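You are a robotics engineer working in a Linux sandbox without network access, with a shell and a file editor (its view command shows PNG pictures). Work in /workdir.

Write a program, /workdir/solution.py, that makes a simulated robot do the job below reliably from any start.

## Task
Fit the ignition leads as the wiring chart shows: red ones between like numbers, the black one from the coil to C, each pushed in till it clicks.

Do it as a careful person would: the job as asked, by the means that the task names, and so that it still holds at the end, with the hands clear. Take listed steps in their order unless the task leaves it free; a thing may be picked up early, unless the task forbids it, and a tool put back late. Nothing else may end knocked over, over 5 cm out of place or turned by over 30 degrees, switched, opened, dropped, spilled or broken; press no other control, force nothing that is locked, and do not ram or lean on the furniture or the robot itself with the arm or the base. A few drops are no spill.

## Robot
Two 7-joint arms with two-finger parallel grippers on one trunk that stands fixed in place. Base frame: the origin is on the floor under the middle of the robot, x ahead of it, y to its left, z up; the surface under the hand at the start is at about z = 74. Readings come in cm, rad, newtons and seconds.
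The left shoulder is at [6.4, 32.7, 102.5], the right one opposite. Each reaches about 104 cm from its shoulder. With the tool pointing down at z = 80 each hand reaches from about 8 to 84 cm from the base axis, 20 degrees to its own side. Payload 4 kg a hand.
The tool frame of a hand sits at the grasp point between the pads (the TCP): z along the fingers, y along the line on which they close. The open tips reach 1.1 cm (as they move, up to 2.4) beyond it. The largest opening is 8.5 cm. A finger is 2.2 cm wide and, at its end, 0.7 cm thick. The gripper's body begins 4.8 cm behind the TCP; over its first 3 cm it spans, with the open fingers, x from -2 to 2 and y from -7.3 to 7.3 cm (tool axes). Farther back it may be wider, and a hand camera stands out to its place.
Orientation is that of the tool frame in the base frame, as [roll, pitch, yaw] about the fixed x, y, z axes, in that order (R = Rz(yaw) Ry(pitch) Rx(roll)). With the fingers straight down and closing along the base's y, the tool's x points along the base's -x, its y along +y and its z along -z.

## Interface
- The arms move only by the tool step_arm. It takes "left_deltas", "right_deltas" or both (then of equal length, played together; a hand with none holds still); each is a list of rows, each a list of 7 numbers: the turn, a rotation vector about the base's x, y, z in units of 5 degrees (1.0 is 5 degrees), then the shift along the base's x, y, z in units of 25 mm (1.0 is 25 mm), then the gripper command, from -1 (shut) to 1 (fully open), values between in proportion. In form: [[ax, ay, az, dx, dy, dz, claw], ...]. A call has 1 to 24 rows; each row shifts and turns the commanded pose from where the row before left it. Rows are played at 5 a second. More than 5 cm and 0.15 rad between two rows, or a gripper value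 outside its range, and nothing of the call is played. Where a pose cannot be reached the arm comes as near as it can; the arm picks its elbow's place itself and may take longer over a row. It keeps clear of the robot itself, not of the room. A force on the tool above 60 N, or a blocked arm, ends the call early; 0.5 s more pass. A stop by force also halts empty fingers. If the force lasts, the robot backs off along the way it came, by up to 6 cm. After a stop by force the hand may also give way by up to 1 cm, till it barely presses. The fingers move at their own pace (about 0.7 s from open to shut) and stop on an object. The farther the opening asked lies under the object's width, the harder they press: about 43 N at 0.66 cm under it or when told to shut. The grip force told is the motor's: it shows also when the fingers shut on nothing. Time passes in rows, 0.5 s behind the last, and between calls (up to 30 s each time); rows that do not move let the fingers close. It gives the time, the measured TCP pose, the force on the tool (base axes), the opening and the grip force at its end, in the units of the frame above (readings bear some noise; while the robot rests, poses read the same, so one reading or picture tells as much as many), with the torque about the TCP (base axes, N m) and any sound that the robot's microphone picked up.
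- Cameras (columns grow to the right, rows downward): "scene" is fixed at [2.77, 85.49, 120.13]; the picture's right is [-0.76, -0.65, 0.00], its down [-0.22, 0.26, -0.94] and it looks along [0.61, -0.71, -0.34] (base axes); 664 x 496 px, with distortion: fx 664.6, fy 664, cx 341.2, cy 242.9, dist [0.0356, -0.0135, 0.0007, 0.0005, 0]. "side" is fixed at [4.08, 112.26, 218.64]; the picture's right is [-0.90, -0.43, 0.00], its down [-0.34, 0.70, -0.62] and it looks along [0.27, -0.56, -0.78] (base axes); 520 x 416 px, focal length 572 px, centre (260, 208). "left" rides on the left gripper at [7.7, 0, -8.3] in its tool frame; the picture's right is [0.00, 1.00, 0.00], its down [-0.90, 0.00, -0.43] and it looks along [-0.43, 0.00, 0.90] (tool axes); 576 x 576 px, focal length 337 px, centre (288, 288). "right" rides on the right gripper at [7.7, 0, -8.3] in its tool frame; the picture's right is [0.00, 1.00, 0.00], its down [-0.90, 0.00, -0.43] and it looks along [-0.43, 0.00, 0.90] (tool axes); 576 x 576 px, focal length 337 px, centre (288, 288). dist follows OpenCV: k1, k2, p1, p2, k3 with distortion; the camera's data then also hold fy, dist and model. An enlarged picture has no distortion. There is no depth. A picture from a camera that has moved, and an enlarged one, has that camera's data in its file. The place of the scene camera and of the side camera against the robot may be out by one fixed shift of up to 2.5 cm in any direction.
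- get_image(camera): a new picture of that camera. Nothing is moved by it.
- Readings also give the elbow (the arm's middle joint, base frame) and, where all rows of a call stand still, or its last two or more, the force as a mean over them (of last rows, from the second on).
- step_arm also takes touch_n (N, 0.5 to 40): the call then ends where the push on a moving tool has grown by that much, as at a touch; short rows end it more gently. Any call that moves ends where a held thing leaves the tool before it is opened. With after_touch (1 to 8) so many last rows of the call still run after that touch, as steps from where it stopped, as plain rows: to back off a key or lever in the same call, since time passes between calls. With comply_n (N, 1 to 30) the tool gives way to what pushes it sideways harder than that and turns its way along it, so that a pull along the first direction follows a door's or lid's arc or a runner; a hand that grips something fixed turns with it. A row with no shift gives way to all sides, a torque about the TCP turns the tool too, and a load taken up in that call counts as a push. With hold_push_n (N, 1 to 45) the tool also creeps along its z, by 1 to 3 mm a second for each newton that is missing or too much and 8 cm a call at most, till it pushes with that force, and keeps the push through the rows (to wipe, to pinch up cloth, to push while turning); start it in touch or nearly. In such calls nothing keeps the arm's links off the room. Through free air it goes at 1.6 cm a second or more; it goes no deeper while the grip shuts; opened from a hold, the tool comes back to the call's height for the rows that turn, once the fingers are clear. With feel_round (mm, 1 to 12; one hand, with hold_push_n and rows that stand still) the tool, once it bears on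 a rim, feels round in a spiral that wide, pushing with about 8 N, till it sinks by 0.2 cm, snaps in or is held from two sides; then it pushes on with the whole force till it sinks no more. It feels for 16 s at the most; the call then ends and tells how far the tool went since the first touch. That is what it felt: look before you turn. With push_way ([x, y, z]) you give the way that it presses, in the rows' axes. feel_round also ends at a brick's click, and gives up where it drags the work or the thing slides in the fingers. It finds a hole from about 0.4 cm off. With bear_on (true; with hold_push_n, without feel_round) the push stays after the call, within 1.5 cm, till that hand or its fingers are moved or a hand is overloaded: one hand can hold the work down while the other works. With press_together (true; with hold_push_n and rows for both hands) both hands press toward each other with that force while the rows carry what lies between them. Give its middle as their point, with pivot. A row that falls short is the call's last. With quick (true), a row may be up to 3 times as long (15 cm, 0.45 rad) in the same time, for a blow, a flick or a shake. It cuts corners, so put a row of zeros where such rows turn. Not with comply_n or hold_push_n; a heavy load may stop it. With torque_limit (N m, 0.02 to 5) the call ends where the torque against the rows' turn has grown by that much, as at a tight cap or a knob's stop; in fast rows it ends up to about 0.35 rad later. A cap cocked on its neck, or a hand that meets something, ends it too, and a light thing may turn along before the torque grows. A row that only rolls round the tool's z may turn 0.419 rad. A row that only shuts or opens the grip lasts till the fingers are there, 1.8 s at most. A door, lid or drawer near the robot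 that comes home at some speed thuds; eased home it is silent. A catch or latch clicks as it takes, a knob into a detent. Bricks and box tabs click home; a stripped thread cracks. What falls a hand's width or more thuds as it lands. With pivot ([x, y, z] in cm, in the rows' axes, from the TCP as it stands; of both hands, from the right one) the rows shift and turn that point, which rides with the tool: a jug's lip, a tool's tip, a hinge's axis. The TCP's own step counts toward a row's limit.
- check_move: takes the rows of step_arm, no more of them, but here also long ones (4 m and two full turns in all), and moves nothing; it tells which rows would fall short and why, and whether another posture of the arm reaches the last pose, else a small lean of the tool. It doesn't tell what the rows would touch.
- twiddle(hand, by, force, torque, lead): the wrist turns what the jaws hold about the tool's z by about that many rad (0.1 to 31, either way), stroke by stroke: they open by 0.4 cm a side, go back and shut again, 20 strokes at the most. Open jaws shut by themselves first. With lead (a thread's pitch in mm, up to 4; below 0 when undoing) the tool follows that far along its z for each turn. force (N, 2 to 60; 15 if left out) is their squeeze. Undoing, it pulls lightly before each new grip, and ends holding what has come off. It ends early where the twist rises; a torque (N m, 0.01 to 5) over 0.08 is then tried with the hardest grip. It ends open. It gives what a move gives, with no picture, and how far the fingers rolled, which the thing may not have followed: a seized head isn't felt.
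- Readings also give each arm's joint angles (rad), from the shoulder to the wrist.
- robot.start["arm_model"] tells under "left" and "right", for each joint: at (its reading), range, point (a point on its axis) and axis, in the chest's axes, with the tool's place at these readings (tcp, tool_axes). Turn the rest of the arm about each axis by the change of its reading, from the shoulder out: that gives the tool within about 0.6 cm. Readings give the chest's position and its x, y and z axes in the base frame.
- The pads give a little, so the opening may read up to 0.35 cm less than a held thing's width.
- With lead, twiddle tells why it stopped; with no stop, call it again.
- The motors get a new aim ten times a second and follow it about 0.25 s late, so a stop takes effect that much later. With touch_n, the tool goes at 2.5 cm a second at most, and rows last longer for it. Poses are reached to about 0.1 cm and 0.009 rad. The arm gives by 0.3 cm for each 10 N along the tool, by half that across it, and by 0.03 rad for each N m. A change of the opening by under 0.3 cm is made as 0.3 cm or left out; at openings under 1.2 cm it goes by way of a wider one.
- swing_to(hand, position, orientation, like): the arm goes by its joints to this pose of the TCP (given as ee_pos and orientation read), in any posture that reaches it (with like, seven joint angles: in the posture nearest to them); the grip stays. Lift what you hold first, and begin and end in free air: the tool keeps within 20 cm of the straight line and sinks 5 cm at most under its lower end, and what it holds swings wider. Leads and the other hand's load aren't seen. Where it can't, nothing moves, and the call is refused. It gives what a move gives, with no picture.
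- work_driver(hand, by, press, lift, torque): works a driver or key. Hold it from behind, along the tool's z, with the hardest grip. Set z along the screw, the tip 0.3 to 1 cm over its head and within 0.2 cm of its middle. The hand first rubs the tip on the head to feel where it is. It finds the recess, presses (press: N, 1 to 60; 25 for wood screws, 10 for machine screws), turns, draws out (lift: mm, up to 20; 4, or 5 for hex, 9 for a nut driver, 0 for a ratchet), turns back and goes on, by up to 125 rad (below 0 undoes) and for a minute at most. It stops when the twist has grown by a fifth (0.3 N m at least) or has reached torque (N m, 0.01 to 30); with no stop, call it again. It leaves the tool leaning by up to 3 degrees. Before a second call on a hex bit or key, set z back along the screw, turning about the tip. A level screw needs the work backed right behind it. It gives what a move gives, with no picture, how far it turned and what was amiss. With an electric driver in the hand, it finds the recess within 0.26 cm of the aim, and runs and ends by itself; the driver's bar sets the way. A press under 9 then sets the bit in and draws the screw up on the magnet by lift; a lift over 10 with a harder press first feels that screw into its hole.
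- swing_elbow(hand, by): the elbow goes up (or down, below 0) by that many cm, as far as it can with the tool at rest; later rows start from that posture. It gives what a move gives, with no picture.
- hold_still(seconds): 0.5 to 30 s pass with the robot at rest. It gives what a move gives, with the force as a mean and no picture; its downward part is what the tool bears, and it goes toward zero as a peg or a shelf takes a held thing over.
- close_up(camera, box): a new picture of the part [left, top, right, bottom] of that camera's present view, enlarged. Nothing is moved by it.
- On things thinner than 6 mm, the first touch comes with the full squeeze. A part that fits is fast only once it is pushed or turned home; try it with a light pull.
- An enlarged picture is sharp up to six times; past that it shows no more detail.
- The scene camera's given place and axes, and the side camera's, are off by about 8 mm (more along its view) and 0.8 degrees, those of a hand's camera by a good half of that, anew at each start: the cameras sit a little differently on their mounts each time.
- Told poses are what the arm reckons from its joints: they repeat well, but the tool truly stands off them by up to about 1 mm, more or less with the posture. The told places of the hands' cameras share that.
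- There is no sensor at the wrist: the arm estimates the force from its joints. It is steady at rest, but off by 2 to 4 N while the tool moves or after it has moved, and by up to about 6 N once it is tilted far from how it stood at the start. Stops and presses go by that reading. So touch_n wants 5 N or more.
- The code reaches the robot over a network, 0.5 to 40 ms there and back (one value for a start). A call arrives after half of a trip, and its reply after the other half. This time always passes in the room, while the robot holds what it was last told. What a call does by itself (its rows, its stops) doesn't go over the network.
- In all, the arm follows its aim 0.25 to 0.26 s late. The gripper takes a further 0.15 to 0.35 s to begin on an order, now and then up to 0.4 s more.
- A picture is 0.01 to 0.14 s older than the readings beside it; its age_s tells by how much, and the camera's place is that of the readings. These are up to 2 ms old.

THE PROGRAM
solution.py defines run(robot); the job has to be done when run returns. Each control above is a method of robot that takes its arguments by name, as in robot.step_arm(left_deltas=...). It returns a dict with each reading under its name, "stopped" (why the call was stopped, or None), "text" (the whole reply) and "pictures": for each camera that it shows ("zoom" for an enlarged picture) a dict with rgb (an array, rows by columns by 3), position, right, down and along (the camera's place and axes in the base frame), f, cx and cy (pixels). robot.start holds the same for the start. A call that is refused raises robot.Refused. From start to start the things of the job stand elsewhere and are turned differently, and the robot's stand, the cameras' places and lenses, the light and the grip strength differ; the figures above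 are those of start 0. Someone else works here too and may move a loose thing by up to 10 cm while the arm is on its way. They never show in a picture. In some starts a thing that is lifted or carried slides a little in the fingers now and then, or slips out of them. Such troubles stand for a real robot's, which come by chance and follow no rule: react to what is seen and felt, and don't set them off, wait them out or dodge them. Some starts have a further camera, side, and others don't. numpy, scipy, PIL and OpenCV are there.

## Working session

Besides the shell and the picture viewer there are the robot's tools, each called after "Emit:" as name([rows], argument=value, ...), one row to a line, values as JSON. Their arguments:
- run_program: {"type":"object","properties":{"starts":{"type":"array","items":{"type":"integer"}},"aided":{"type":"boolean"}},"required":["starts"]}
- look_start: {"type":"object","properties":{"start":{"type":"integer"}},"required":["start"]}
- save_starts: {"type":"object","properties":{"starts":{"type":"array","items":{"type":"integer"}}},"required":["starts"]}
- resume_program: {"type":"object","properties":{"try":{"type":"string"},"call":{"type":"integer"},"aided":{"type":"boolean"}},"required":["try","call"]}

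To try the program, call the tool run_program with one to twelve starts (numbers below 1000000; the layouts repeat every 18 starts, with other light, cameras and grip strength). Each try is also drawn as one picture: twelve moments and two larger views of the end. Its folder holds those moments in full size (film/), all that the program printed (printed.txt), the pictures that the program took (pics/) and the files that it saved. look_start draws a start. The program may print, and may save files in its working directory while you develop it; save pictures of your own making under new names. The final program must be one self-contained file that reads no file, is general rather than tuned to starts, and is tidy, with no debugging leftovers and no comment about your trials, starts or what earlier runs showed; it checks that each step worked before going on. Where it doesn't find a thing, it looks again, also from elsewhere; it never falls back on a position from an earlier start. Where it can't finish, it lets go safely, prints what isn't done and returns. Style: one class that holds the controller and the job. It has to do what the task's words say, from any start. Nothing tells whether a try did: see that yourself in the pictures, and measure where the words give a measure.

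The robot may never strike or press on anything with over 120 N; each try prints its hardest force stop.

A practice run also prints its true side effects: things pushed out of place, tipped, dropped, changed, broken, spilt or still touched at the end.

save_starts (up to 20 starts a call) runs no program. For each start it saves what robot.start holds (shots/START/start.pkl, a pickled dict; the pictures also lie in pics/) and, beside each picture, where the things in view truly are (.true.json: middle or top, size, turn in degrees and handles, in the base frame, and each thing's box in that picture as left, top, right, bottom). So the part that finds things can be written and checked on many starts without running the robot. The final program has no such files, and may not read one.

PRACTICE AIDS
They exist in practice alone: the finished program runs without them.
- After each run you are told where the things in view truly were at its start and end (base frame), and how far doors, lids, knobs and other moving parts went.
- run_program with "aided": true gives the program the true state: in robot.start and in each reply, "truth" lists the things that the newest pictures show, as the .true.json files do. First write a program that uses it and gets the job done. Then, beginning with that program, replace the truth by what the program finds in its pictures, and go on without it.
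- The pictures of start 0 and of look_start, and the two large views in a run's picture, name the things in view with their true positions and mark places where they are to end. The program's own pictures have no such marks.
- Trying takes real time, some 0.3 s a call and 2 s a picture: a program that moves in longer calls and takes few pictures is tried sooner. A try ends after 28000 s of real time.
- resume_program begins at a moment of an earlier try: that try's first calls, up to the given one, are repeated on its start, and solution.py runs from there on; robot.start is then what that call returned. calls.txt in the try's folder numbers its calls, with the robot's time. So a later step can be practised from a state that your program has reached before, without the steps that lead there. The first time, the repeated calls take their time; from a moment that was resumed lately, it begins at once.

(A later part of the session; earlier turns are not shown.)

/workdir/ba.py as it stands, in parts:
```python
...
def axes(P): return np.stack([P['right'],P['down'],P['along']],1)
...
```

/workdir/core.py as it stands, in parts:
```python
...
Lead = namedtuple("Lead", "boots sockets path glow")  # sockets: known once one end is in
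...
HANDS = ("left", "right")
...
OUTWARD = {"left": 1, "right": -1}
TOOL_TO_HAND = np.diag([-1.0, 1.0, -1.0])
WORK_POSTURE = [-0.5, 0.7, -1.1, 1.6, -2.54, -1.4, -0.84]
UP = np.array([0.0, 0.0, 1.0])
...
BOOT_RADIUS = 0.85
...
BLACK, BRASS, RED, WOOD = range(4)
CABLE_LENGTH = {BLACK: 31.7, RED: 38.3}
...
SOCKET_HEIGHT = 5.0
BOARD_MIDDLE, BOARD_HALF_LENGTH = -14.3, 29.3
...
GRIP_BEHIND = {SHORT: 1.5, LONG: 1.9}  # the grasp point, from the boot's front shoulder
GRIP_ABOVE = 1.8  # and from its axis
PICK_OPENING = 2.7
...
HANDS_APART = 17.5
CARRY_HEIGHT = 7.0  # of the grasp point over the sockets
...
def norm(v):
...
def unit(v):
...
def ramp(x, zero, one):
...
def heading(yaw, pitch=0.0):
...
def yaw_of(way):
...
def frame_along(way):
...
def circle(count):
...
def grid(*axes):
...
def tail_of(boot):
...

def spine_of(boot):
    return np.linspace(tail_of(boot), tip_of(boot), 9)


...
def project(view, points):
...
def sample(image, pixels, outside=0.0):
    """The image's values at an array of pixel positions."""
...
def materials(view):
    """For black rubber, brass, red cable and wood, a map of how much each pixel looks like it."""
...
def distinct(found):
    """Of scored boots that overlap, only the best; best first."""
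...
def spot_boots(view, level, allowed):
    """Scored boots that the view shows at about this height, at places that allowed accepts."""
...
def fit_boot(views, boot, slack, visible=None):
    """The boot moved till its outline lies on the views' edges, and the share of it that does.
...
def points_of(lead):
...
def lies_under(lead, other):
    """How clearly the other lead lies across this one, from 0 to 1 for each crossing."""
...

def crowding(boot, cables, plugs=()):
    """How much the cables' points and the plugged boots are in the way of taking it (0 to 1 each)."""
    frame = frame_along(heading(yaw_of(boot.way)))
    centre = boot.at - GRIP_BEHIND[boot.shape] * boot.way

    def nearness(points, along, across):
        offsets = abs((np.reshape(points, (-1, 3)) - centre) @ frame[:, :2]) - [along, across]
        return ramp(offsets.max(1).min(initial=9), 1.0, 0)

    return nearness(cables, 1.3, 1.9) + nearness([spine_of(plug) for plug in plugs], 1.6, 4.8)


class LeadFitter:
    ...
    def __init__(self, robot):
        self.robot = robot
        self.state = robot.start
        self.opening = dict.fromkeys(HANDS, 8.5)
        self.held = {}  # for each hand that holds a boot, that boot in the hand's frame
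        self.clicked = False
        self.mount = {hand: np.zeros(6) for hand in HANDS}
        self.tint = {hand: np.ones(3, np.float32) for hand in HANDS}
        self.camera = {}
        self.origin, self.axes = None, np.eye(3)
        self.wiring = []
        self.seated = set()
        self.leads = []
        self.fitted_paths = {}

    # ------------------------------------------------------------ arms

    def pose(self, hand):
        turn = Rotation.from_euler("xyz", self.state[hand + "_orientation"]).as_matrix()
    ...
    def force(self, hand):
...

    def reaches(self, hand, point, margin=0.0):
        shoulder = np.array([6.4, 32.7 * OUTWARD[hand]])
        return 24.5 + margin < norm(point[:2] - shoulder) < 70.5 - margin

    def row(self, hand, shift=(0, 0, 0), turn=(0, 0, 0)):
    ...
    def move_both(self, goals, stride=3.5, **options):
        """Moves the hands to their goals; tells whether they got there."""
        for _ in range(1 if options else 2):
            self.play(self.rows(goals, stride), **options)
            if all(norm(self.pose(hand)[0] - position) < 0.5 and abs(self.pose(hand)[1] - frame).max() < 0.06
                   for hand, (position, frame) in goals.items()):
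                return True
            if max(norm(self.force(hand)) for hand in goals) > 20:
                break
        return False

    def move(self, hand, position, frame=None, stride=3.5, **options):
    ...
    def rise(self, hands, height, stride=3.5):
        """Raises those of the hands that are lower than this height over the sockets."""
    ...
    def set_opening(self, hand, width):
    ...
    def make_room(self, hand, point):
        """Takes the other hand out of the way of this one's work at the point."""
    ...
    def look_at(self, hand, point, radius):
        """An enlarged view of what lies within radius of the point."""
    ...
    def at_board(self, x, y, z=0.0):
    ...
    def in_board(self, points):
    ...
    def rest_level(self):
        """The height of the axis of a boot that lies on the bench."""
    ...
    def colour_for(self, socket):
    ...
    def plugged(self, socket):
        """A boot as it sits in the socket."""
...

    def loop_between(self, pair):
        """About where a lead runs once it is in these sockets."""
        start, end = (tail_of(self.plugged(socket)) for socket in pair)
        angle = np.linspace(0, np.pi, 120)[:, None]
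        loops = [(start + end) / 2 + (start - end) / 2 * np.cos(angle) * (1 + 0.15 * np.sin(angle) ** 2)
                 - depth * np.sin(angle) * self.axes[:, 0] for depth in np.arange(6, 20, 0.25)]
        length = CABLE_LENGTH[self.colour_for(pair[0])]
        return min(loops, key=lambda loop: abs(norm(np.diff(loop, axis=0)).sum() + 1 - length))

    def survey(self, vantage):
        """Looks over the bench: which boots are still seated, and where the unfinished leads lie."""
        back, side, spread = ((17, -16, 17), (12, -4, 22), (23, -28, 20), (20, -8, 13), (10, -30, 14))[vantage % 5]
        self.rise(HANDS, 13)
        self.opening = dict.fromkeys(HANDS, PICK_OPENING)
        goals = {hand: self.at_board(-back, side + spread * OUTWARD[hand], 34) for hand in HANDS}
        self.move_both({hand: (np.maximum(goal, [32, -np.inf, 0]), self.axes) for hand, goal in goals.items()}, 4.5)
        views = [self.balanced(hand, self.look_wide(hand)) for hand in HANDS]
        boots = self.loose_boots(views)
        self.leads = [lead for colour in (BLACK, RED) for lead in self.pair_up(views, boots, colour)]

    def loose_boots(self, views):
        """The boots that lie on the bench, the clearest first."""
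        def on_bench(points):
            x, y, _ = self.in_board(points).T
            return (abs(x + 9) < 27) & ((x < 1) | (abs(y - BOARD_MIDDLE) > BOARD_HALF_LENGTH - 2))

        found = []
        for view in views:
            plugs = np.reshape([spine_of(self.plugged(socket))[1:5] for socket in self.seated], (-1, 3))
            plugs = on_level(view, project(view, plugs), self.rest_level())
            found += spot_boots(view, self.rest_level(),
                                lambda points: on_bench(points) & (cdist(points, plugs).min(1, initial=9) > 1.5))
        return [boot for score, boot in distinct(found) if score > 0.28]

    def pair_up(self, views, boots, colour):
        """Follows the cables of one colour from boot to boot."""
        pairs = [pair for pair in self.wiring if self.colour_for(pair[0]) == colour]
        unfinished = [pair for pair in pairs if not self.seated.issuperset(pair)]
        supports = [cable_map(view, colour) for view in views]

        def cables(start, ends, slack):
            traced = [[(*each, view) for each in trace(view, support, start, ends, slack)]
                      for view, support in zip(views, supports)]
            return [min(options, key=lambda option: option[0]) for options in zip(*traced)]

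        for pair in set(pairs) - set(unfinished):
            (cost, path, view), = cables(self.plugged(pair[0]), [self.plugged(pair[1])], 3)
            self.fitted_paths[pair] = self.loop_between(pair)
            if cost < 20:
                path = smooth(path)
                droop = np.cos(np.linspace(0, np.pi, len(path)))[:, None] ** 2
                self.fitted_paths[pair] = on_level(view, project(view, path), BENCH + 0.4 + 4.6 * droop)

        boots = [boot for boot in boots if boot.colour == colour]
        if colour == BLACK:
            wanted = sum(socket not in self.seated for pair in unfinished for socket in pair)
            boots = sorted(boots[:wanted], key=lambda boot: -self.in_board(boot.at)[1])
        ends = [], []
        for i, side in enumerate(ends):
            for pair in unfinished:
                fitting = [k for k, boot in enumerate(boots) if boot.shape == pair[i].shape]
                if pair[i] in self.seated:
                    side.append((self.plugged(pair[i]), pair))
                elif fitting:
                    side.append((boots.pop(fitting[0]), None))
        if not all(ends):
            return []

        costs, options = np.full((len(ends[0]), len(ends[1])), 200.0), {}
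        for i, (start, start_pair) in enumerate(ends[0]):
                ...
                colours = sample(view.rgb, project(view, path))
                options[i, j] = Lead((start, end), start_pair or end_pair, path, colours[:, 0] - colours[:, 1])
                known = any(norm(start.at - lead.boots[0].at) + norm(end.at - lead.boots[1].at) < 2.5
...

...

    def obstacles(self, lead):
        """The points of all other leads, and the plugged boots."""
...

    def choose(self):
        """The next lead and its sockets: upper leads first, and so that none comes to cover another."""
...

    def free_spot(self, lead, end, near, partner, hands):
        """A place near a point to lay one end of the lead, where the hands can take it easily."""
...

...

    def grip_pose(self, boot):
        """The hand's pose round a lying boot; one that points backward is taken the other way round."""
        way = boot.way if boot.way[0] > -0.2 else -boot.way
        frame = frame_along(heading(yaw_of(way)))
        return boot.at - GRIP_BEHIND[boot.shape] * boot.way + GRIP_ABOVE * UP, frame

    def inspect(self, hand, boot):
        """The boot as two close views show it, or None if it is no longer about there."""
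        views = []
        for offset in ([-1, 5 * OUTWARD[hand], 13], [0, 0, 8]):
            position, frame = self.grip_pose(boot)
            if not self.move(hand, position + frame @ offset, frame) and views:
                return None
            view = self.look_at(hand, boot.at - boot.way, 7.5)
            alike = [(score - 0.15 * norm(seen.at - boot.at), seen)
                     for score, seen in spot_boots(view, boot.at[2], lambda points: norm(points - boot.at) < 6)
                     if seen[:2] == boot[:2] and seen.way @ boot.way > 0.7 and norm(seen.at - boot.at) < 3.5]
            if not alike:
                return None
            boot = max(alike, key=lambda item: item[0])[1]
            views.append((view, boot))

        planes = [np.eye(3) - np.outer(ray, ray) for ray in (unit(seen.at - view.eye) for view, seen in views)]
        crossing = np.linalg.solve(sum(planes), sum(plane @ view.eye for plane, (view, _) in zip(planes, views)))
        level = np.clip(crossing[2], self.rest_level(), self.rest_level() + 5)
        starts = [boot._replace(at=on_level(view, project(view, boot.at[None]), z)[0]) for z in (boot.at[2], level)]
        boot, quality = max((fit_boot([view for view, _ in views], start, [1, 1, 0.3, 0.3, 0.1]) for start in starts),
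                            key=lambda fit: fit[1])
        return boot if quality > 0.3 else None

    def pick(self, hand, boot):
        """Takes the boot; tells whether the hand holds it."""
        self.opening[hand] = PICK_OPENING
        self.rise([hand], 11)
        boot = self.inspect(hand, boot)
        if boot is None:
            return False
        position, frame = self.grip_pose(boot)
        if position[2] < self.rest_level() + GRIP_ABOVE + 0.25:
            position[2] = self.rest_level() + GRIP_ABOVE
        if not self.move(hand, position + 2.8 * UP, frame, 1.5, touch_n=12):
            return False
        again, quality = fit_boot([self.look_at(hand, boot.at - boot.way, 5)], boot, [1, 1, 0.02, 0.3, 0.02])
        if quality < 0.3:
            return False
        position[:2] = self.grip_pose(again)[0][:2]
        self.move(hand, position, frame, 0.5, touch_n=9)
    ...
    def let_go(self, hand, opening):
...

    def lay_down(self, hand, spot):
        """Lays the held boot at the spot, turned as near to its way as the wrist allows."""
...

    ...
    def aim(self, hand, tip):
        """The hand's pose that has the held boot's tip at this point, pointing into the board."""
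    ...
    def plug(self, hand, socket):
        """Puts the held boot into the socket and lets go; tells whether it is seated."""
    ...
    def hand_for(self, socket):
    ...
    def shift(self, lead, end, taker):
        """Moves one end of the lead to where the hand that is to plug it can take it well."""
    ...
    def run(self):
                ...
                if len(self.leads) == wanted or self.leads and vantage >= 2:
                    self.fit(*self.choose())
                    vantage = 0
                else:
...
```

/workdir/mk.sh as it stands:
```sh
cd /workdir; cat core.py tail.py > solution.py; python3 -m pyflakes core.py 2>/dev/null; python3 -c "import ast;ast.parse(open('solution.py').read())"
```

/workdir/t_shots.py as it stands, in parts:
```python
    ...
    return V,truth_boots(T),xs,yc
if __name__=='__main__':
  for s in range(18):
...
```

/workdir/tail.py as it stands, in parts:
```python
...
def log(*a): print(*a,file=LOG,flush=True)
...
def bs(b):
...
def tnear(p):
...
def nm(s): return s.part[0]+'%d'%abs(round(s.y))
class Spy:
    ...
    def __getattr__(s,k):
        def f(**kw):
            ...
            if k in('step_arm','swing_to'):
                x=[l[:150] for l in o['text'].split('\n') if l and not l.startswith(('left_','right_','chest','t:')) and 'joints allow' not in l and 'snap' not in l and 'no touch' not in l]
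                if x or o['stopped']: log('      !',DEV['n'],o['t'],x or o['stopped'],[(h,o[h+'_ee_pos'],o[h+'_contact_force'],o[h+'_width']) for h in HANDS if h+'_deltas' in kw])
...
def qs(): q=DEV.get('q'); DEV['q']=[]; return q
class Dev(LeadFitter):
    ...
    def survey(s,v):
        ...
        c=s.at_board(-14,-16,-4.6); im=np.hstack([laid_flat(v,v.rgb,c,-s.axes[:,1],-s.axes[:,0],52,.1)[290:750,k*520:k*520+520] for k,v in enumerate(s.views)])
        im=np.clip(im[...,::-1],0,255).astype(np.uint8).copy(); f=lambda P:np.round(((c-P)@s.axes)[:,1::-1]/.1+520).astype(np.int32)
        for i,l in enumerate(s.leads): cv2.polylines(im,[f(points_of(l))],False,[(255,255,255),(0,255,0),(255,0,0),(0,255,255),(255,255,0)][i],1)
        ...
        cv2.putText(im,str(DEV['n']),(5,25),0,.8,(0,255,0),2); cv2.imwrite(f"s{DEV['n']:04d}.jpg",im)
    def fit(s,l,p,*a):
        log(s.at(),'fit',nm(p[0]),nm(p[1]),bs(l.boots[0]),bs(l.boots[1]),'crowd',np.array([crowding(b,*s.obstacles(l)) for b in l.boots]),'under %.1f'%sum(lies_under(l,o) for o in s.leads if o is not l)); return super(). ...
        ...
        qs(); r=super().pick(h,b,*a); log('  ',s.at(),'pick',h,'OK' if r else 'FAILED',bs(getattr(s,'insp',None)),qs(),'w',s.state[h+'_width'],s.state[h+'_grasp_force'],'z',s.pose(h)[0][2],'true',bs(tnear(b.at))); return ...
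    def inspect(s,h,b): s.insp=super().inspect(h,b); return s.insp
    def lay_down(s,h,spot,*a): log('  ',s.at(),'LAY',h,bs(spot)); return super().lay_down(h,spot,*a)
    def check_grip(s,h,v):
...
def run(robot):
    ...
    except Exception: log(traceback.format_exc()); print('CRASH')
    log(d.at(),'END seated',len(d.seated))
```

View /workdir/my/v.png

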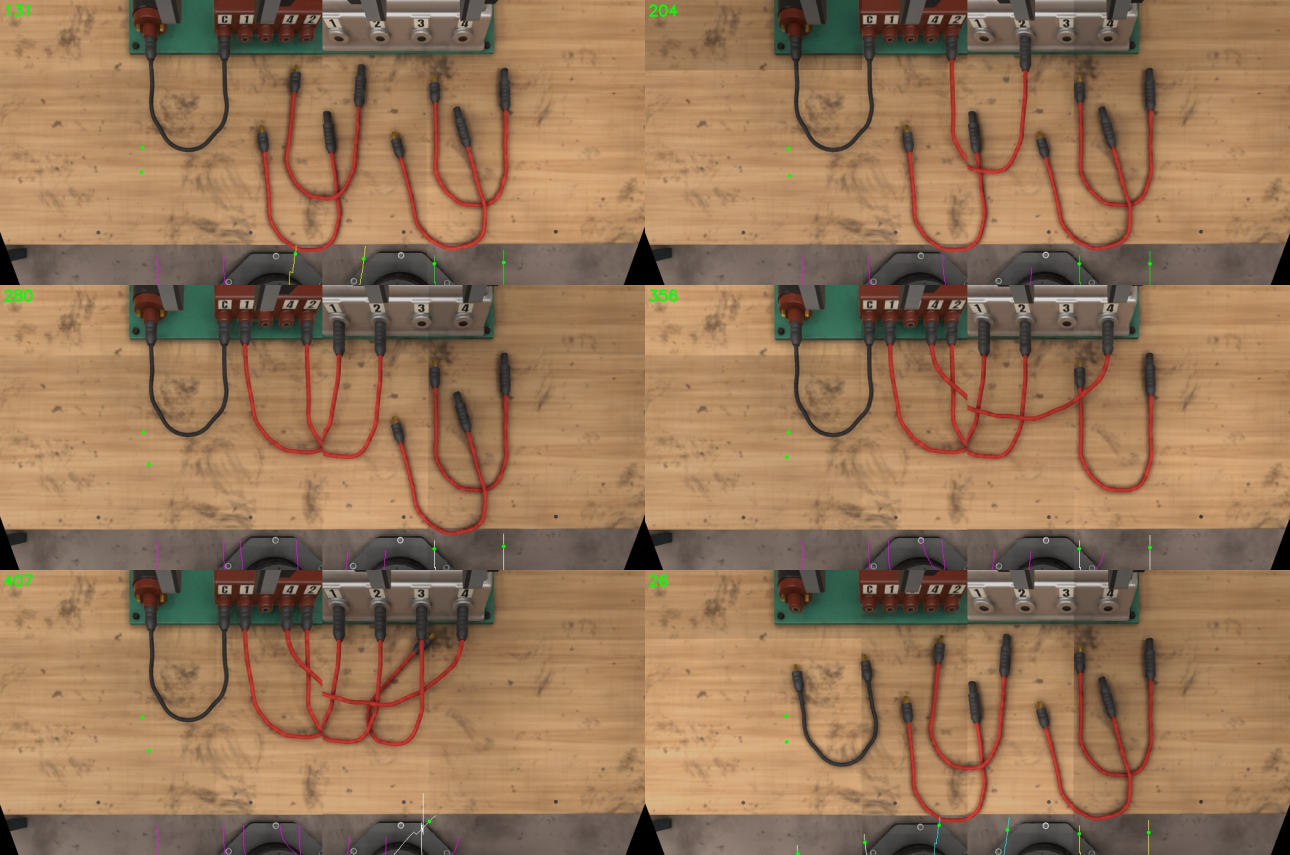

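```bash
cd /workdir && cat > ed.py <<'E'
import re
class Ed:
    def __init__(s,f='core.py'): s.f=f; s.t=open(f).read()
    def rep(s,a,b):
        assert s.t.count(a)==1,(s.t.count(a),a); s.t=s.t.replace(a,b); return s
    def span(s,name):
        m=list(re.finditer(r'^( *)def '+name+r'\(',s.t,re.M)); assert m,name; m=m[0]; ind=len(m.group(1))
        e=re.compile(r'\n\n+(?= {0,%d}\S)'%ind).search(s.t,m.end()); return m.start(),(e.start()+1 if e else len(s.t))
    def fn(s,name,new):
        a,b=s.span(name); s.t=s.t[:a]+new.strip('\n')+'\n'+s.t[b:]; return s
    def save(s): open(s.f,'w').write(s.t)
if __name__=='__main__':
    import sys
    e=Ed()
    for n in sys.argv[1:]: a,b=e.span(n); print(e.t[a:b])
E
python3 - <<'E'
from ed import Ed
e=Ed()
e.fn('crowding','''
def nearness(centre, way, points, along, across):
    """1 if any of the points is over a box round the centre, falling to 0 at 1 cm outside it."""
    offsets = abs((points - centre) @ frame_along(heading(yaw_of(way)))[:, :2]) - [along, across]
    return ramp(offsets.max(1).min(initial=9), 1.0, 0)


def crowding(centre, way, cables, plugs):
    """How much points of cables and of seated boots are in the way of a grasp: 1 and 2 at most."""
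    return nearness(centre, way, cables, 1.3, 1.9) + 2 * nearness(centre, way, plugs, 1.2, 4.6)
''')
e.rep('''def spine_of(boot):''','''def waist_of(boot):
    """Where the boot is held."""
    return boot.at - GRIP_BEHIND[boot.shape] * boot.way


def spine_of(boot):''')
e.rep('''        self.fitted_paths = {}

''','''        self.fitted_paths = {}
        self.misses = []  # the places where a boot could not be taken
        self.cleared = 0  # how many boots were moved aside for the lead that comes next

''')
e.rep('''        boots = self.loose_boots(views)
''','''        rubber = [materials(view)[BLACK] for view in views]
        self.seated = {socket for socket in self.seated
                       if any(sample(dark, project(view, self.plug_points([socket])[1:5])).mean() > 0.4
                              for view, dark in zip(views, rubber))}
        boots = self.loose_boots(views)
''')
e.rep('''    def loop_between(self, pair):''','''    def plug_points(self, sockets):
        """Points along what stands out of these sockets when their boots are in."""
        boots = [self.plugged(socket) for socket in sockets]
        return np.reshape([np.linspace(tail_of(boot), boot.at, 8) for boot in boots], (-1, 3))

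    def loop_between(self, pair):''')
e.fn('loose_boots','''
    def loose_boots(self, views):
        """The boots that lie on the bench, the clearest first."""
        ends = BOARD_MIDDLE - BOARD_HALF_LENGTH + 1, BOARD_MIDDLE + BOARD_HALF_LENGTH - 1
        engine = self.origin + grid([0.5, 13], ends, [-4, 3]) @ self.axes.T
        gripper = np.r_[grid([-1.2, 1.2], [-2.9, 2.9], [-2.3]), grid([-1.5, 1.5], [-7, 7], [4])]
        found = []
        for hand, view in zip(HANDS, views):
            position, frame = self.pose(hand)
            solids = [engine, position + gripper @ frame.T]
            solids += [(self.plug_points([socket])[:, None] + circle(8)).reshape(-1, 3) for socket in self.seated]
            free = np.ones(view.rgb.shape[:2], np.float32)
            for solid in solids:
                cv2.fillConvexPoly(free, cv2.convexHull(project(view, solid).astype(np.int32)), 0)
            found += spot_boots(view, self.rest_level(), lambda points: (sample(free, project(view, points)) > 0.5)
                                & (abs(self.in_board(points)[:, 0] + 9) < 27))
        return [boot for score, boot in distinct(found) if score > 0.22]
''')
e.rep('''        for pair in set(pairs) - set(unfinished):
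''','''        for pair in unfinished:
            self.fitted_paths.pop(pair, None)
        for pair in set(pairs) - set(unfinished):
''')
e.fn('obstacles','''
    def obstacles(self, lead, coming=()):
        """The points of all other leads and those of seated boots, once the coming pairs are wired."""
        paths = [points_of(other) for other in self.leads if other is not lead] + list(self.fitted_paths.values())
        paths += [self.loop_between(pair) for pair in coming]
        return np.concatenate(paths + [np.empty((0, 3))]), self.plug_points(self.seated.union(*coming))
''')
e.fn('choose','''
    def plan(self):
        """The leads in order, with their sockets: upper ones first, and so that none covers another."""
        leads = self.leads
        pairs = [pair for pair in self.wiring if not self.seated.issuperset(pair)]
        under = np.array([[0 if lead is other else 10 * lies_under(lead, other) for other in leads] for lead in leads])
        cover, travel, fits = np.zeros((3, len(pairs), len(leads)))
        for k, pair in enumerate(pairs):
            loop, plugs = self.loop_between(pair), self.plug_points(pair)
            for i, lead in enumerate(leads):
                cover[k, i] = (3 * sum(crowding(waist_of(boot), boot.way, loop, plugs) for boot in lead.boots)
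                               + (cdist(loop[:, :2], lead.path[:, :2]).min() < 0.6))
                travel[k, i] = sum(norm(boot.at - self.plugged(socket).at) ** 2 / 2000
                                   for boot, socket in zip(lead.boots, pair))
                fits[k, i] = (lead.boots[0].colour == self.colour_for(pair[0])
                              and lead.sockets == (pair if self.seated & set(pair) else None))

        def cost(steps):
            return (sum(travel[k, i] + 3 * turn * bool(leads[i].sockets) for turn, (i, k) in enumerate(steps))
                    + sum(under[i, j] + cover[k, j] for (i, k), (j, _) in combinations(steps, 2)))

        shares = [share for share in permutations(range(len(pairs)), len(leads))
                  if fits[share, range(len(leads))].all()]
        best = min((steps for share in shares for steps in permutations(enumerate(share))), key=cost)
        return [(leads[i], pairs[k]) for i, k in best]
''')
e.fn('free_spot','''
    def free_spot(self, lead, end, near, hands, coming=()):
        """A place near a point to lay one end of the lead where the hands can take it, and its cost."""
        cables, plugs = self.obstacles(lead, coming)
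        boot, partner = lead.boots[end], lead.boots[1 - end]
        best, lowest = boot, np.inf
        for x, y in grid(np.arange(-22, -4, 1.0), np.arange(-62, 34, 1.0)):
            at = self.at_board(x, y, BOOT_RADIUS - SOCKET_HEIGHT)
            aside = (at - partner.at) @ self.axes[:, 1] * (-1 if end else 1)
            span = norm(at - partner.at) - 0.65 * CABLE_LENGTH[boot.colour]
            effort = norm((at - near)[:2]) + 2 * max(0, 7 - aside) + 2 * max(0, span)
            if effort < lowest and all(self.reaches(hand, at, 2.5) for hand in hands):
                for yaw in (0, -0.4, 0.4):
                    spot = boot._replace(at=at, way=self.axes @ heading(yaw))
                    room = cdist(spine_of(spot)[:, :2], cables[:, :2]).min(initial=9)
                    cost = (effort + 2 * norm(spot.way - boot.way) + 4 * max(0, 3.3 - room)
                            + 20 * crowding(waist_of(spot), spot.way, cables, plugs))
                    if cost < lowest:
                        best, lowest = spot, cost
        return best, lowest
''')
e.fn('grip_pose','''
    def grip_pose(self, boot):
        """The hand's pose round a lying boot; one that points backward is taken the other way round."""
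        way = boot.way if boot.way[0] > -0.2 else -boot.way
        return waist_of(boot) + GRIP_ABOVE * UP, frame_along(heading(yaw_of(way)))
''')
e.fn('inspect','''
    def inspect(self, hand, boot):
        """The boot as two close views show it, or None if it is no longer about there."""
        views, sightings = [], []
        for offset in ([-1, 5 * OUTWARD[hand], 13], [0, 0, 9]):
            position, frame = self.grip_pose(boot)
            self.move(hand, position + frame @ offset, frame)
            view = self.look_at(hand, boot.at - boot.way, 7.5)
            alike = [(score - 0.15 * norm(seen.at - boot.at), seen)
                     for score, seen in spot_boots(view, boot.at[2], lambda points: norm(points - boot.at) < 6)
                     if seen[:2] == boot[:2] and seen.way @ boot.way > 0.6 and norm(seen.at - boot.at) < 3.5]
            views.append(view)
            if alike:
                boot = max(alike, key=lambda item: item[0])[1]
                sightings.append((view.eye, unit(boot.at - view.eye)))
        if not sightings:
            return None

        lying, quality = fit_boot(views, boot, [1, 1, 0.015, 0.3, 0.02])
        if len(sightings) == 2:
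            planes = [(eye, np.eye(3) - np.outer(ray, ray)) for eye, ray in sightings]
            at = np.linalg.solve(sum(plane for _, plane in planes), sum(plane @ eye for eye, plane in planes))
            if quality < 0.8 and -1 < at[2] - boot.at[2] < 6:
                fits = [fit_boot(views, boot._replace(at=start, way=heading(yaw_of(boot.way), pitch)), [1, 1, 1, 0.3, 0.3])
                        for start in (at, boot.at + UP) for pitch in (-0.4, 0, 0.4)]
                raised, better = max(fits, key=lambda fit: fit[1])
                if better > quality + 0.1 and waist_of(raised)[2] > boot.at[2] + 0.3:
                    lying, quality = raised, better
        return lying if quality > 0.3 else None

    def come_over(self, hand, position, frame, obstacles):
        """Brings the fingers to just over a grasp; from the side, if a cable has to be eased away."""
        offsets = np.concatenate([radius * circle(12) for radius in (0, 1.5, 3, 4.5)])
        offset = min(offsets, key=lambda each: crowding(position + each, frame[:, 0], *obstacles) + 0.12 * norm(each))
        above = position + 1.8 * UP
        if not self.move(hand, above + offset + 5.5 * UP, frame):
            return False
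        for goal in (above + offset, above)[:1 + offset.any()]:
            self.move(hand, goal, frame, 1.5, touch_n=12)
        return norm(self.pose(hand)[0] - above) < 0.5
''')
e.fn('pick','''
    def grasp(self, hand, boot, obstacles):
        """Closes the fingers on the boot; tells whether they hold it."""
        boot = self.inspect(hand, boot)
        if boot is None or not self.come_over(hand, *self.grip_pose(boot), obstacles):
            return False
        boot, quality = fit_boot([self.look_at(hand, boot.at - boot.way, 5)], boot, [1, 1, 0.01, 0.3, 0.01])
        if quality < 0.3:
            return False
        position, frame = self.grip_pose(boot)
        self.move(hand, position, frame, 0.5, touch_n=9)
        if norm(self.pose(hand)[0] - position) > 0.7:
            return False
        self.set_opening(hand, 0)
        if not 1.2 < self.state[hand + "_width"] < 2.1:
            self.set_opening(hand, PICK_OPENING)
            return False
        position, frame = self.pose(hand)
        self.held[hand] = boot._replace(at=(boot.at - position) @ frame * [1, 0, 1],
                                        way=unit(boot.way @ frame * [1, 0, 1]))
        return True

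    def pick(self, hand, lead, end):
        """Takes one end of the lead; tells whether the hand holds it."""
        self.opening[hand] = PICK_OPENING
        self.rise([hand], 11)
        if self.grasp(hand, lead.boots[end], self.obstacles(lead)):
            return True
        self.misses.append(lead.boots[end].at)
        self.rise([hand], 13, 2)
        return False

    def tow(self, lead, end, attempt):
        """Draws an end that can't be taken out into the open, by the nearest free piece of its cable."""
        boot, path = lead.boots[end], lead.path[::-1 if end else 1]
        cables, plugs = self.obstacles(lead)
        ways = unit(path[:-6] - path[6:])

        def cost(i):
            others = np.r_[cables, path[i + 35:]]
            return 4 * crowding(path[i], ways[i - 3], others, plugs) + abs(i - 10 - 6 * attempt) / 30

        i = min(range(10, len(path) // 2, 2), key=cost)
        hand = min(HANDS, key=lambda each: abs(norm(path[i, :2] - SHOULDER[each]) - 50))
        position, frame = self.grip_pose(boot._replace(way=ways[i - 3]))
        position = np.r_[path[i, :2], position[2] - 0.15]
        goal = self.in_board(position + unit((path[i] - boot.at) * [1, 1, 0]) * min(norm(path[i] - boot.at), 9))
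        goal[0] = max(goal[0], -24)
        self.opening[hand] = PICK_OPENING
        self.make_room(hand, position)
        self.move(hand, position + 13 * UP, frame)
        if self.come_over(hand, position, frame, (cables, plugs)):
            self.move(hand, position, frame, 0.5, touch_n=8)
            self.set_opening(hand, 0)
            if 0.25 < self.state[hand + "_width"] < 0.9:
                self.move(hand, position + 0.5 * UP)
                self.move(hand, self.at_board(*goal) + 0.5 * UP, frame, 1, touch_n=7)
        self.let_go(hand, PICK_OPENING)
''')
e.fn('carry','''
    def carry(self, goals, height=CARRY_HEIGHT):
        """Lifts held boots and takes them level to these places, round the ends of the board."""
        self.rise(goals, height, 1.5)
        corners = {}
        for hand in goals:
            position, frame = self.pose(hand)
            ahead = self.in_board(position)[0] + 6
            if ahead > 2:
                corners[hand] = position - ahead * self.axes[:, 0], frame
        level = {hand: (np.r_[position[:2], self.pose(hand)[0][2]], frame) for hand, (position, frame) in goals.items()}
        for leg in (corners, level):
            if leg and self.held.keys() >= goals.keys():
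                self.move_both(leg, 2)
''')
e.fn('lay_down','''
    def lay_down(self, hand, lead, spot):
        """Lays the held boot at the spot, turned as near to its way as the wrist allows."""
        here, turned = self.pose(hand)
        position, frame = self.grip_pose(spot)
        if self.held[hand].way[0] < 0:
            frame = frame_along(heading(1.6 if turned[1, 0] > 0 else -1.6))
        gap = cdist(np.linspace(here, position)[:, :2], np.concatenate(self.obstacles(lead))[:, :2]).min(initial=9)
        self.make_room(hand, position)
        self.carry({hand: (position, frame)}, CARRY_HEIGHT if gap < 2.5 else 0)
        if hand in self.held:
            self.move(hand, np.r_[self.pose(hand)[0][:2], position[2] + 0.05], stride=1, touch_n=12)
        self.let_go(hand, PICK_OPENING)
''')
e.rep('''        for _ in range(1 if options else 2):
            self.play''','''        held = len(self.held)
        for _ in range(1 if options else 2):
            self.play''')
e.rep("if max(norm(self.force(hand)) for hand in goals) > 20:","if len(self.held) < held or max(norm(self.force(hand)) for hand in goals) > 20:")
e.fn('reaches','''
    def reaches(self, hand, point, margin=0.0):
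        return 24.5 + margin < norm(point[:2] - SHOULDER[hand]) < 70.5 - margin
''')
e.rep('TOOL_TO_HAND = np','SHOULDER = {"left": np.array([6.4, 32.7]), "right": np.array([6.4, -32.7])}\nTOOL_TO_HAND = np')
a,_=e.span('take'); _,b=e.span('fit')
e.t=e.t[:a]+'''    def shift(self, lead, end, spot):
        """Lays one end of the lead at another spot."""
        points = lead.boots[end].at, spot.at
        hand = min(HANDS, key=lambda each: max(abs(norm(point[:2] - SHOULDER[each]) - 48) for point in points))
        self.make_room(hand, points[0])
        if self.pick(hand, lead, end):
            self.lay_down(hand, lead, spot)

    def clear_way(self, plan):
        """Moves a boot from where the next lead will run, if there is need and room; tells if it did."""
        pair = plan[0][1]
        for turn, (lead, sockets) in enumerate(plan[1:], 1):
            for end, boot in enumerate(lead.boots):
                before = crowding(waist_of(boot), boot.way, *self.obstacles(lead))
                threat = crowding(waist_of(boot), boot.way, self.loop_between(pair), self.plug_points(pair))
                if sockets[end] not in self.seated and self.cleared < 3 and before < 0.7 < threat:
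                    spot, cost = self.free_spot(lead, end, boot.at, [self.hand_for(sockets[end])],
                                                [coming for _, coming in plan[:turn]])
                    if cost < 10:
                        self.cleared += 1
                        self.shift(lead, end, spot)
                        return True
        return False

    def bring_out(self, lead, pair):
        """Moves a loose end that its hand can't take as it lies; tells whether there was one."""
        for end, (boot, socket) in enumerate(zip(lead.boots, pair)):
            if socket in self.seated:
                continue
            hand = self.hand_for(socket)
            misses = sum(norm(place - boot.at) < 2 for place in self.misses)
            if (misses + (crowding(waist_of(boot), boot.way, *self.obstacles(lead)) > 1.7)) % 2:
                self.misses.append(boot.at)
                self.tow(lead, end, misses)
                return True
            if boot.way[0] < -0.1 or not self.reaches(hand, waist_of(boot)):
                hands = [hand] if self.reaches(hand, waist_of(boot)) else HANDS
                self.shift(lead, end, self.free_spot(lead, end, boot.at, hands)[0])
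                return True
        return False

    def take_both(self, lead):
        """Takes a boot in each hand; the first draws its end aside to make room for the second."""
        ease = [crowding(waist_of(boot), boot.way, *self.obstacles(lead)) + 0.3 * boot.way[1] * OUTWARD[hand]
                for hand, boot in zip(HANDS, lead.boots)]
        end = int(np.argmax(ease))
        first, second = HANDS[end], HANDS[1 - end]
        self.make_room(first, lead.boots[end].at)
        if not self.pick(first, lead, end):
            return
        position, frame = self.pose(first)
        x, y, _ = (position - waist_of(lead.boots[1 - end])) @ self.axes
        missing = np.sqrt(max(HANDS_APART ** 2 - x ** 2, 14 ** 2)) - y * OUTWARD[first]
        if missing > 0:
            self.rise([first], 4.5, 1.2)
            back = np.clip(self.in_board(position)[0] + 6, 0, 2)
            self.move(first, self.pose(first)[0] + self.axes @ [-back, missing * OUTWARD[first], 0], frame, 1.5)
        if first in self.held:
            self.pick(second, lead, 1 - end)

    def fit(self, lead, pair):
        """Plugs both ends of the lead where each hand can take one, else one end."""
        ends = [end for end in (0, 1) if pair[end] not in self.seated]
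        hands = tuple(self.hand_for(socket) for socket in pair)
        if len(ends) == 2 and hands == HANDS and (lead.boots[0].at - lead.boots[1].at) @ self.axes[:, 1] > 2:
            self.take_both(lead)
            ready = len(self.held) == 2
            if ready:
                middle, half = (pair[0].y + pair[1].y) / 2, max(pair[0].y - pair[1].y, HANDS_APART) / 2
                goals = {hand: self.aim(hand, self.at_board(-2, middle + half * OUTWARD[hand])) for hand in HANDS}
                self.carry(goals)
                ready = len(self.held) == 2 or all(norm((self.pose(hand)[0] - goals[hand][0])[:2]) < 6 for hand in self.held)
        else:
            end = max(ends, key=lambda each: norm(self.plugged(pair[each]).at - lead.boots[1 - each].at))
            self.make_room(hands[end], lead.boots[end].at)
            ends, ready = [end], self.pick(hands[end], lead, end)

        for end in ends:
            if ready and self.plug(hands[end], pair[end]):
                lead.boots[end] = self.plugged(pair[end])
                self.cleared = 0
        for end in ends:
            if hands[end] in self.held:
                self.lay_down(hands[end], lead, self.free_spot(lead, end, self.pose(hands[end])[0], [hands[end]])[0])
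'''+e.t[b:]
e.rep('Lead((start, end),','Lead([start, end],')
e.rep('''                    self.fit(*self.choose())
''','''                    plan = self.plan()
                    if not self.bring_out(*plan[0]) and not self.clear_way(plan):
                        self.fit(*plan[0])
''')
e.save()
t=Ed('tail.py')
t.rep("/.1+520)","/.1+[520,230])")
t.fn=None
s=t.t; a=s.index("    def fit(s,l,p,*a):"); b=s.index("    def inspect(s,h,b)")
t.t=s[:a]+'''    def plan(s):
        P=super().plan(); l,p=P[0]
        log(s.at(),'plan',nm(p[0]),nm(p[1]),bs(l.boots[0]),bs(l.boots[1]),'crowd',np.array([crowding(waist_of(b),b.way,*s.obstacles(l)) for b in l.boots]),'under %.1f'%sum(lies_under(l,o) for o in s.leads if o is not l)); return P
    def tow(s,l,e,a): log('  ',s.at(),'TOW',bs(l.boots[e]),a); return super().tow(l,e,a)
    def pick(s,h,l,e):
        b=l.boots[e]; qs(); r=super().pick(h,l,e); log('  ',s.at(),'pick',h,'OK' if r else 'FAILED',bs(getattr(s,'insp',None)),qs(),'w',s.state[h+'_width'],s.state[h+'_grasp_force'],'z',s.pose(h)[0][2],'true',bs(tnear(b.at))); return r
'''+s[b:]
t.rep("def lay_down(s,h,spot,*a): log('  ',s.at(),'LAY',h,bs(spot)); return super().lay_down(h,spot,*a)","def lay_down(s,h,l,spot): log('  ',s.at(),'LAY',h,s.pose(h)[0],bs(spot)); return super().lay_down(h,l,spot)")
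t.rep("l[:150] for","l[:90] for")
t.rep("    log(d.at(),'END seated',len(d.seated))","""    log(d.at(),'END seated',len(d.seated))""")
t.save()
E
sh mk.sh
cat > lg.sh <<'E'
# anomalies of a run: sh lg.sh 012 [maxlines]
for d in /workdir/runs/$1*; do echo "== $(basename $d)"; grep -E 'FAILED|BAD|MISSED|LAY|TOW|!|END|survey [1-9]|Error|line [0-9]|under (0\.[3-9]|[1-9])' $d/log.txt | sed 's/  */ /g' | cut -c1-${3:-170} | (head -${2:-14}); done
E
```

```text
(no output)
```

Emit:
run_program(starts=[7,0,1,2,10], aided=true)

```text
start 7: the program ran to its end; ended at 544 s after 507 calls; force stops 0; side effects: none; picture: runs/012_start7/film.png
truly, at the start (base frame, cm): coil lead middle [47.8, 26.2, 74.4]; short black lead boot middle [56.0, 33.2, 74.8], turned -81.0 degrees; short black lead boot middle [57.8, 22.1, 74.8], turned -81.0 degrees; plug lead middle [40.1, 8.8, 74.4]; short red lead boot middle [51.1, 15.5, 74.8], turned -83.0 degrees; long red lead boot middle [52.0, 4.4, 74.8], turned -83.0 degrees; plug lead middle [48.5, 6.0, 74.6]; short red lead boot middle [60.6, 10.4, 74.8], turned -94.0 degrees; long red lead boot middle [59.4, -0.6, 74.8], turned -94.0 degrees; plug lead middle [40.3, -14.6, 74.6]; short red lead boot middle [50.0, -6.5, 74.8], turned -75.0 degrees; long red lead boot middle [52.8, -16.8, 74.8], turned -73.0 degrees; plug lead middle [47.3, -18.2, 74.4]; short red lead boot middle [58.8, -12.5, 74.8], turned -88.0 degrees; long red lead boot middle [58.8, -23.7, 74.8], turned -88.0 degrees
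truly, at the end (base frame, cm): coil lead middle [54.4, 27.1, 78.1]; short black lead boot middle [63.6, 32.5, 79.0], turned -90.0 degrees; short black lead boot middle [63.6, 21.8, 79.0], turned -90.0 degrees; plug lead middle [52.6, 10.4, 76.6]; short red lead boot middle [63.6, 18.8, 79.0], turned -91.0 degrees; long red lead boot middle [63.2, 1.5, 79.0], turned -90.0 degrees; plug lead middle [52.3, 2.8, 76.8]; short red lead boot middle [63.6, 9.8, 79.0], turned -91.0 degrees; long red lead boot middle [63.2, -4.5, 79.0], turned -91.0 degrees; plug lead middle [54.5, -1.2, 78.1]; short red lead boot middle [63.6, 12.8, 79.0], turned -88.0 degrees; long red lead boot middle [63.2, -16.4, 79.0], turned -91.0 degrees; plug lead middle [54.1, 1.7, 78.1]; short red lead boot middle [63.6, 15.8, 79.0], turned -88.0 degrees; long red lead boot middle [63.2, -10.5, 79.0], turned -91.0 degrees

start 0: the program ran to its end; ended at 461 s after 435 calls; force stops 0; side effects: none; picture: runs/012_start0/film.png
truly, at the start (base frame, cm): coil lead middle [59.3, 51.1, 74.4]; short black lead boot middle [68.5, 56.6, 74.8], turned -90.0 degrees; short black lead boot middle [68.5, 45.4, 74.8], turned -90.0 degrees; plug lead middle [46.7, 24.2, 74.4]; short red lead boot middle [57.5, 31.2, 74.8], turned -82.0 degrees; long red lead boot middle [58.7, 20.0, 74.8], turned -82.0 degrees; plug lead middle [46.2, 9.7, 74.4]; short red lead boot middle [57.9, 15.0, 74.8], turned -90.0 degrees; long red lead boot middle [57.4, 3.8, 74.8], turned -90.0 degrees; plug lead middle [36.6, -0.3, 74.6]; short red lead boot middle [47.2, 7.6, 74.9], turned -75.0 degrees; long red lead boot middle [48.6, -4.1, 74.8], turned -79.0 degrees; plug lead middle [34.9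, -19.0, 74.3]; short red lead boot middle [47.2, -15.2, 74.8], turned -98.0 degrees; long red lead boot middle [45.3, -26.3, 74.8], turned -98.0 degrees
truly, at the end (base frame, cm): coil lead middle [54.3, 32.1, 78.1]; short black lead boot middle [63.5, 37.5, 79.0], turned -89.0 degrees; short black lead boot middle [63.6, 26.8, 79.0], turned -90.0 degrees; plug lead middle [53.7, 8.5, 78.3]; short red lead boot middle [63.6, 20.8, 79.0], turned -88.0 degrees; long red lead boot middle [63.2, -5.4, 79.0], turned -91.0 degrees; plug lead middle [52.2, 7.7, 77.0]; short red lead boot middle [63.6, 14.8, 79.0], turned -89.0 degrees; long red lead boot middle [63.2, 0.5, 79.0], turned -90.0 degrees; plug lead middle [53.2, 12.8, 78.0]; short red lead boot middle [63.6, 23.8, 79.0], turned -89.0 degrees; long red lead boot middle [63.2, 6.5, 79.0], turned -89.0 degrees; plug lead middle [54.5, 3.2, 78.6]; short red lead boot middle [63.6, 17.8, 79.0], turned -89.0 degrees; long red lead boot middle [63.2, -11.4, 79.0], turned -91.0 degrees

start 1: the program ran to its end; ended at 599 s after 628 calls; force stops 0; side effects: none; picture: runs/012_start1/film.png
truly, at the start (base frame, cm): coil lead middle [27.3, 27.0, 74.4]; short black lead boot middle [37.1, 31.5, 74.8], turned -97.0 degrees; short black lead boot middle [35.8, 20.4, 74.8], turned -97.0 degrees; plug lead middle [26.5, 20.9, 74.6]; short red lead boot middle [38.1, 26.3, 74.8], turned -89.0 degrees; long red lead boot middle [37.9, 15.7, 74.8], turned -88.0 degrees; plug lead middle [28.0, 8.3, 74.4]; short red lead boot middle [40.9, 9.7, 74.8], turned -108.0 degrees; long red lead boot middle [36.9, -0.8, 74.8], turned -108.0 degrees; plug lead middle [28.3, -8.9, 74.4];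 short red lead boot middle [41.0, -6.7, 74.8], turned -105.0 degrees; long red lead boot middle [37.8, -17.4, 74.8], turned -104.0 degrees; plug lead middle [41.7, -33.1, 74.4]; short red lead boot middle [52.8, -26.6, 74.8], turned -84.0 degrees; long red lead boot middle [53.6, -37.8, 74.8], turned -84.0 degrees; wiring chart middle [79.6, -1.8, 87.3], turned -90.0 degrees
truly, at the end (base frame, cm): coil lead middle [39.4, 27.5, 78.3]; short black lead boot middle [48.6, 32.5, 79.0], turned -91.0 degrees; short black lead boot middle [48.6, 21.8, 79.0], turned -90.0 degrees; plug lead middle [41.9, 14.3, 78.2]; short red lead boot middle [48.6, 18.8, 78.9], turned -93.0 degrees; long red lead boot middle [48.2, 1.5, 79.0], turned -91.0 degrees; plug lead middle [39.6, -1.3, 77.9]; short red lead boot middle [48.6, 12.7, 79.0], turned -89.0 degrees; long red lead boot middle [48.2, -16.4, 79.0], turned -91.0 degrees; plug lead middle [37.5, 1.3, 77.2]; short red lead boot middle [48.6, 9.7, 79.0], turned -87.0 degrees; long red lead boot middle [48.2, -4.5, 79.0], turned -90.0 degrees; plug lead middle [38.7, 2.9, 78.8]; short red lead boot middle [48.6, 15.8, 79.0], turned -89.0 degrees; long red lead boot middle [48.2, -10.5, 79.0], turned -91.0 degrees

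start 2: the program ran to its end; ended at 442 s after 429 calls; force stops 0; side effects: none; picture: runs/012_start2/film.png
truly, at the start (base frame, cm): coil lead middle [29.4, 31.7, 74.4]; short black lead boot middle [40.2, 31.9, 74.8], turned -120.0 degrees; short black lead boot middle [34.6, 22.2, 74.8], turned -120.0 degrees; plug lead middle [31.5, 0.5, 74.4]; short red lead boot middle [42.7, 6.9, 74.8], turned -85.0 degrees; long red lead boot middle [43.3, -4.3, 74.8], turned -85.0 degrees; plug lead middle [34.2, -2.6, 74.6]; short red lead boot middle [46.5, 1.5, 74.8], turned -95.0 degrees; long red lead boot middle [44.6, -9.6, 74.8], turned -95.0 degrees; plug lead middle [32.3, -15.9, 74.4]; short red lead boot middle [45.1, -17.8, 74.8], turned -123.0 degrees; long red lead boot middle [38.5, -27.0, 74.8], turned -123.0 degrees; plug lead middle [41.9, -42.9, 74.4]; short red lead boot middle [51.1, -33.8, 74.8], turned -70.0 degrees; long red lead boot middle [54.5, -44.4, 74.8], turned -70.0 degrees
truly, at the end (base frame, cm): coil lead middle [44.4, 17.2, 78.1]; short black lead boot middle [53.6, 22.5, 79.0], turned -90.0 degrees; short black lead boot middle [53.6, 11.8, 79.0], turned -90.0 degrees; plug lead middle [42.5, 0.5, 77.1]; short red lead boot middle [53.6, 8.8, 79.0], turned -91.0 degrees; long red lead boot middle [53.1, -8.5, 79.0], turned -90.0 degrees; plug lead middle [42.2, -7.2, 77.2]; short red lead boot middle [53.6, -0.2, 79.0], turned -90.0 degrees; long red lead boot middle [53.2, -14.5, 79.0], turned -90.0 degrees; plug lead middle [43.7, -7.2, 78.0]; short red lead boot middle [53.6, 5.8, 79.0], turned -89.0 degrees; long red lead boot middle [53.2, -20.4, 79.0], turned -91.0 degrees; plug lead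 middle [44.6, -11.7, 78.6]; short red lead boot middle [53.6, 2.8, 79.0], turned -89.0 degrees; long red lead boot middle [53.2, -26.5, 79.0], turned -90.0 degrees

start 10: the program ran to its end; ended at 516 s after 508 calls; force stops 0; side effects: none; picture: runs/012_start10/film.png
truly, at the start (base frame, cm): coil lead middle [43.1, 44.2, 74.4]; short black lead boot middle [53.9, 44.1, 74.8], turned -122.0 degrees; short black lead boot middle [47.9, 34.6, 74.8], turned -122.0 degrees; plug lead middle [35.4, 19.2, 74.4]; short red lead boot middle [47.8, 22.7, 74.8], turned -99.0 degrees; long red lead boot middle [45.6, 11.7, 74.8], turned -99.0 degrees; plug lead middle [33.5, -3.1, 74.5]; short red lead boot middle [42.8, 6.4, 74.8], turned -69.0 degrees; long red lead boot middle [46.0, -5.9, 75.0], turned -73.0 degrees; plug lead middle [34.2, -5.4, 74.7]; short red lead boot middle [45.6, -10.8, 74.8], turned -141.0 degrees; long red lead boot middle [37.3, -17.9, 74.9], turned -138.0 degrees; plug lead middle [30.1, -35.6, 74.4]; short red lead boot middle [39.6, -26.9, 74.8], turned -72.0 degrees; long red lead boot middle [42.6, -37.8, 74.8], turned -72.0 degrees; wiring chart middle [82.5, -8.0, 87.3], turned -90.0 degrees
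truly, at the end (base frame, cm): coil lead middle [44.4, 22.1, 78.2]; short black lead boot middle [53.6, 27.5, 79.0], turned -90.0 degrees; short black lead boot middle [53.6, 16.8, 79.0], turned -90.0 degrees; plug lead middle [42.6, 5.7, 76.6]; short red lead boot middle [53.6, 13.8, 79.0], turned -92.0 degrees; long red lead boot middle [53.2, -3.5, 79.0], turned -91.0 degrees; plug lead middle [45.3, -0.6, 77.7]; short red lead boot middle [53.6, 4.8, 79.0], turned -91.0 degrees; long red lead boot middle [53.2, -9.4, 79.0], turned -92.0 degrees; plug lead middle [44.0, -3.0, 77.8]; short red lead boot middle [53.6, 10.7, 79.0], turned -87.0 degrees; long red lead boot middle [53.2, -15.5, 79.0], turned -91.0 degrees; plug lead middle [44.5, -6.6, 78.4]; short red lead boot middle [53.6, 7.8, 79.0], turned -89.0 degrees; long red lead boot middle [53.2, -21.4, 79.0], turned -91.0 degrees
```

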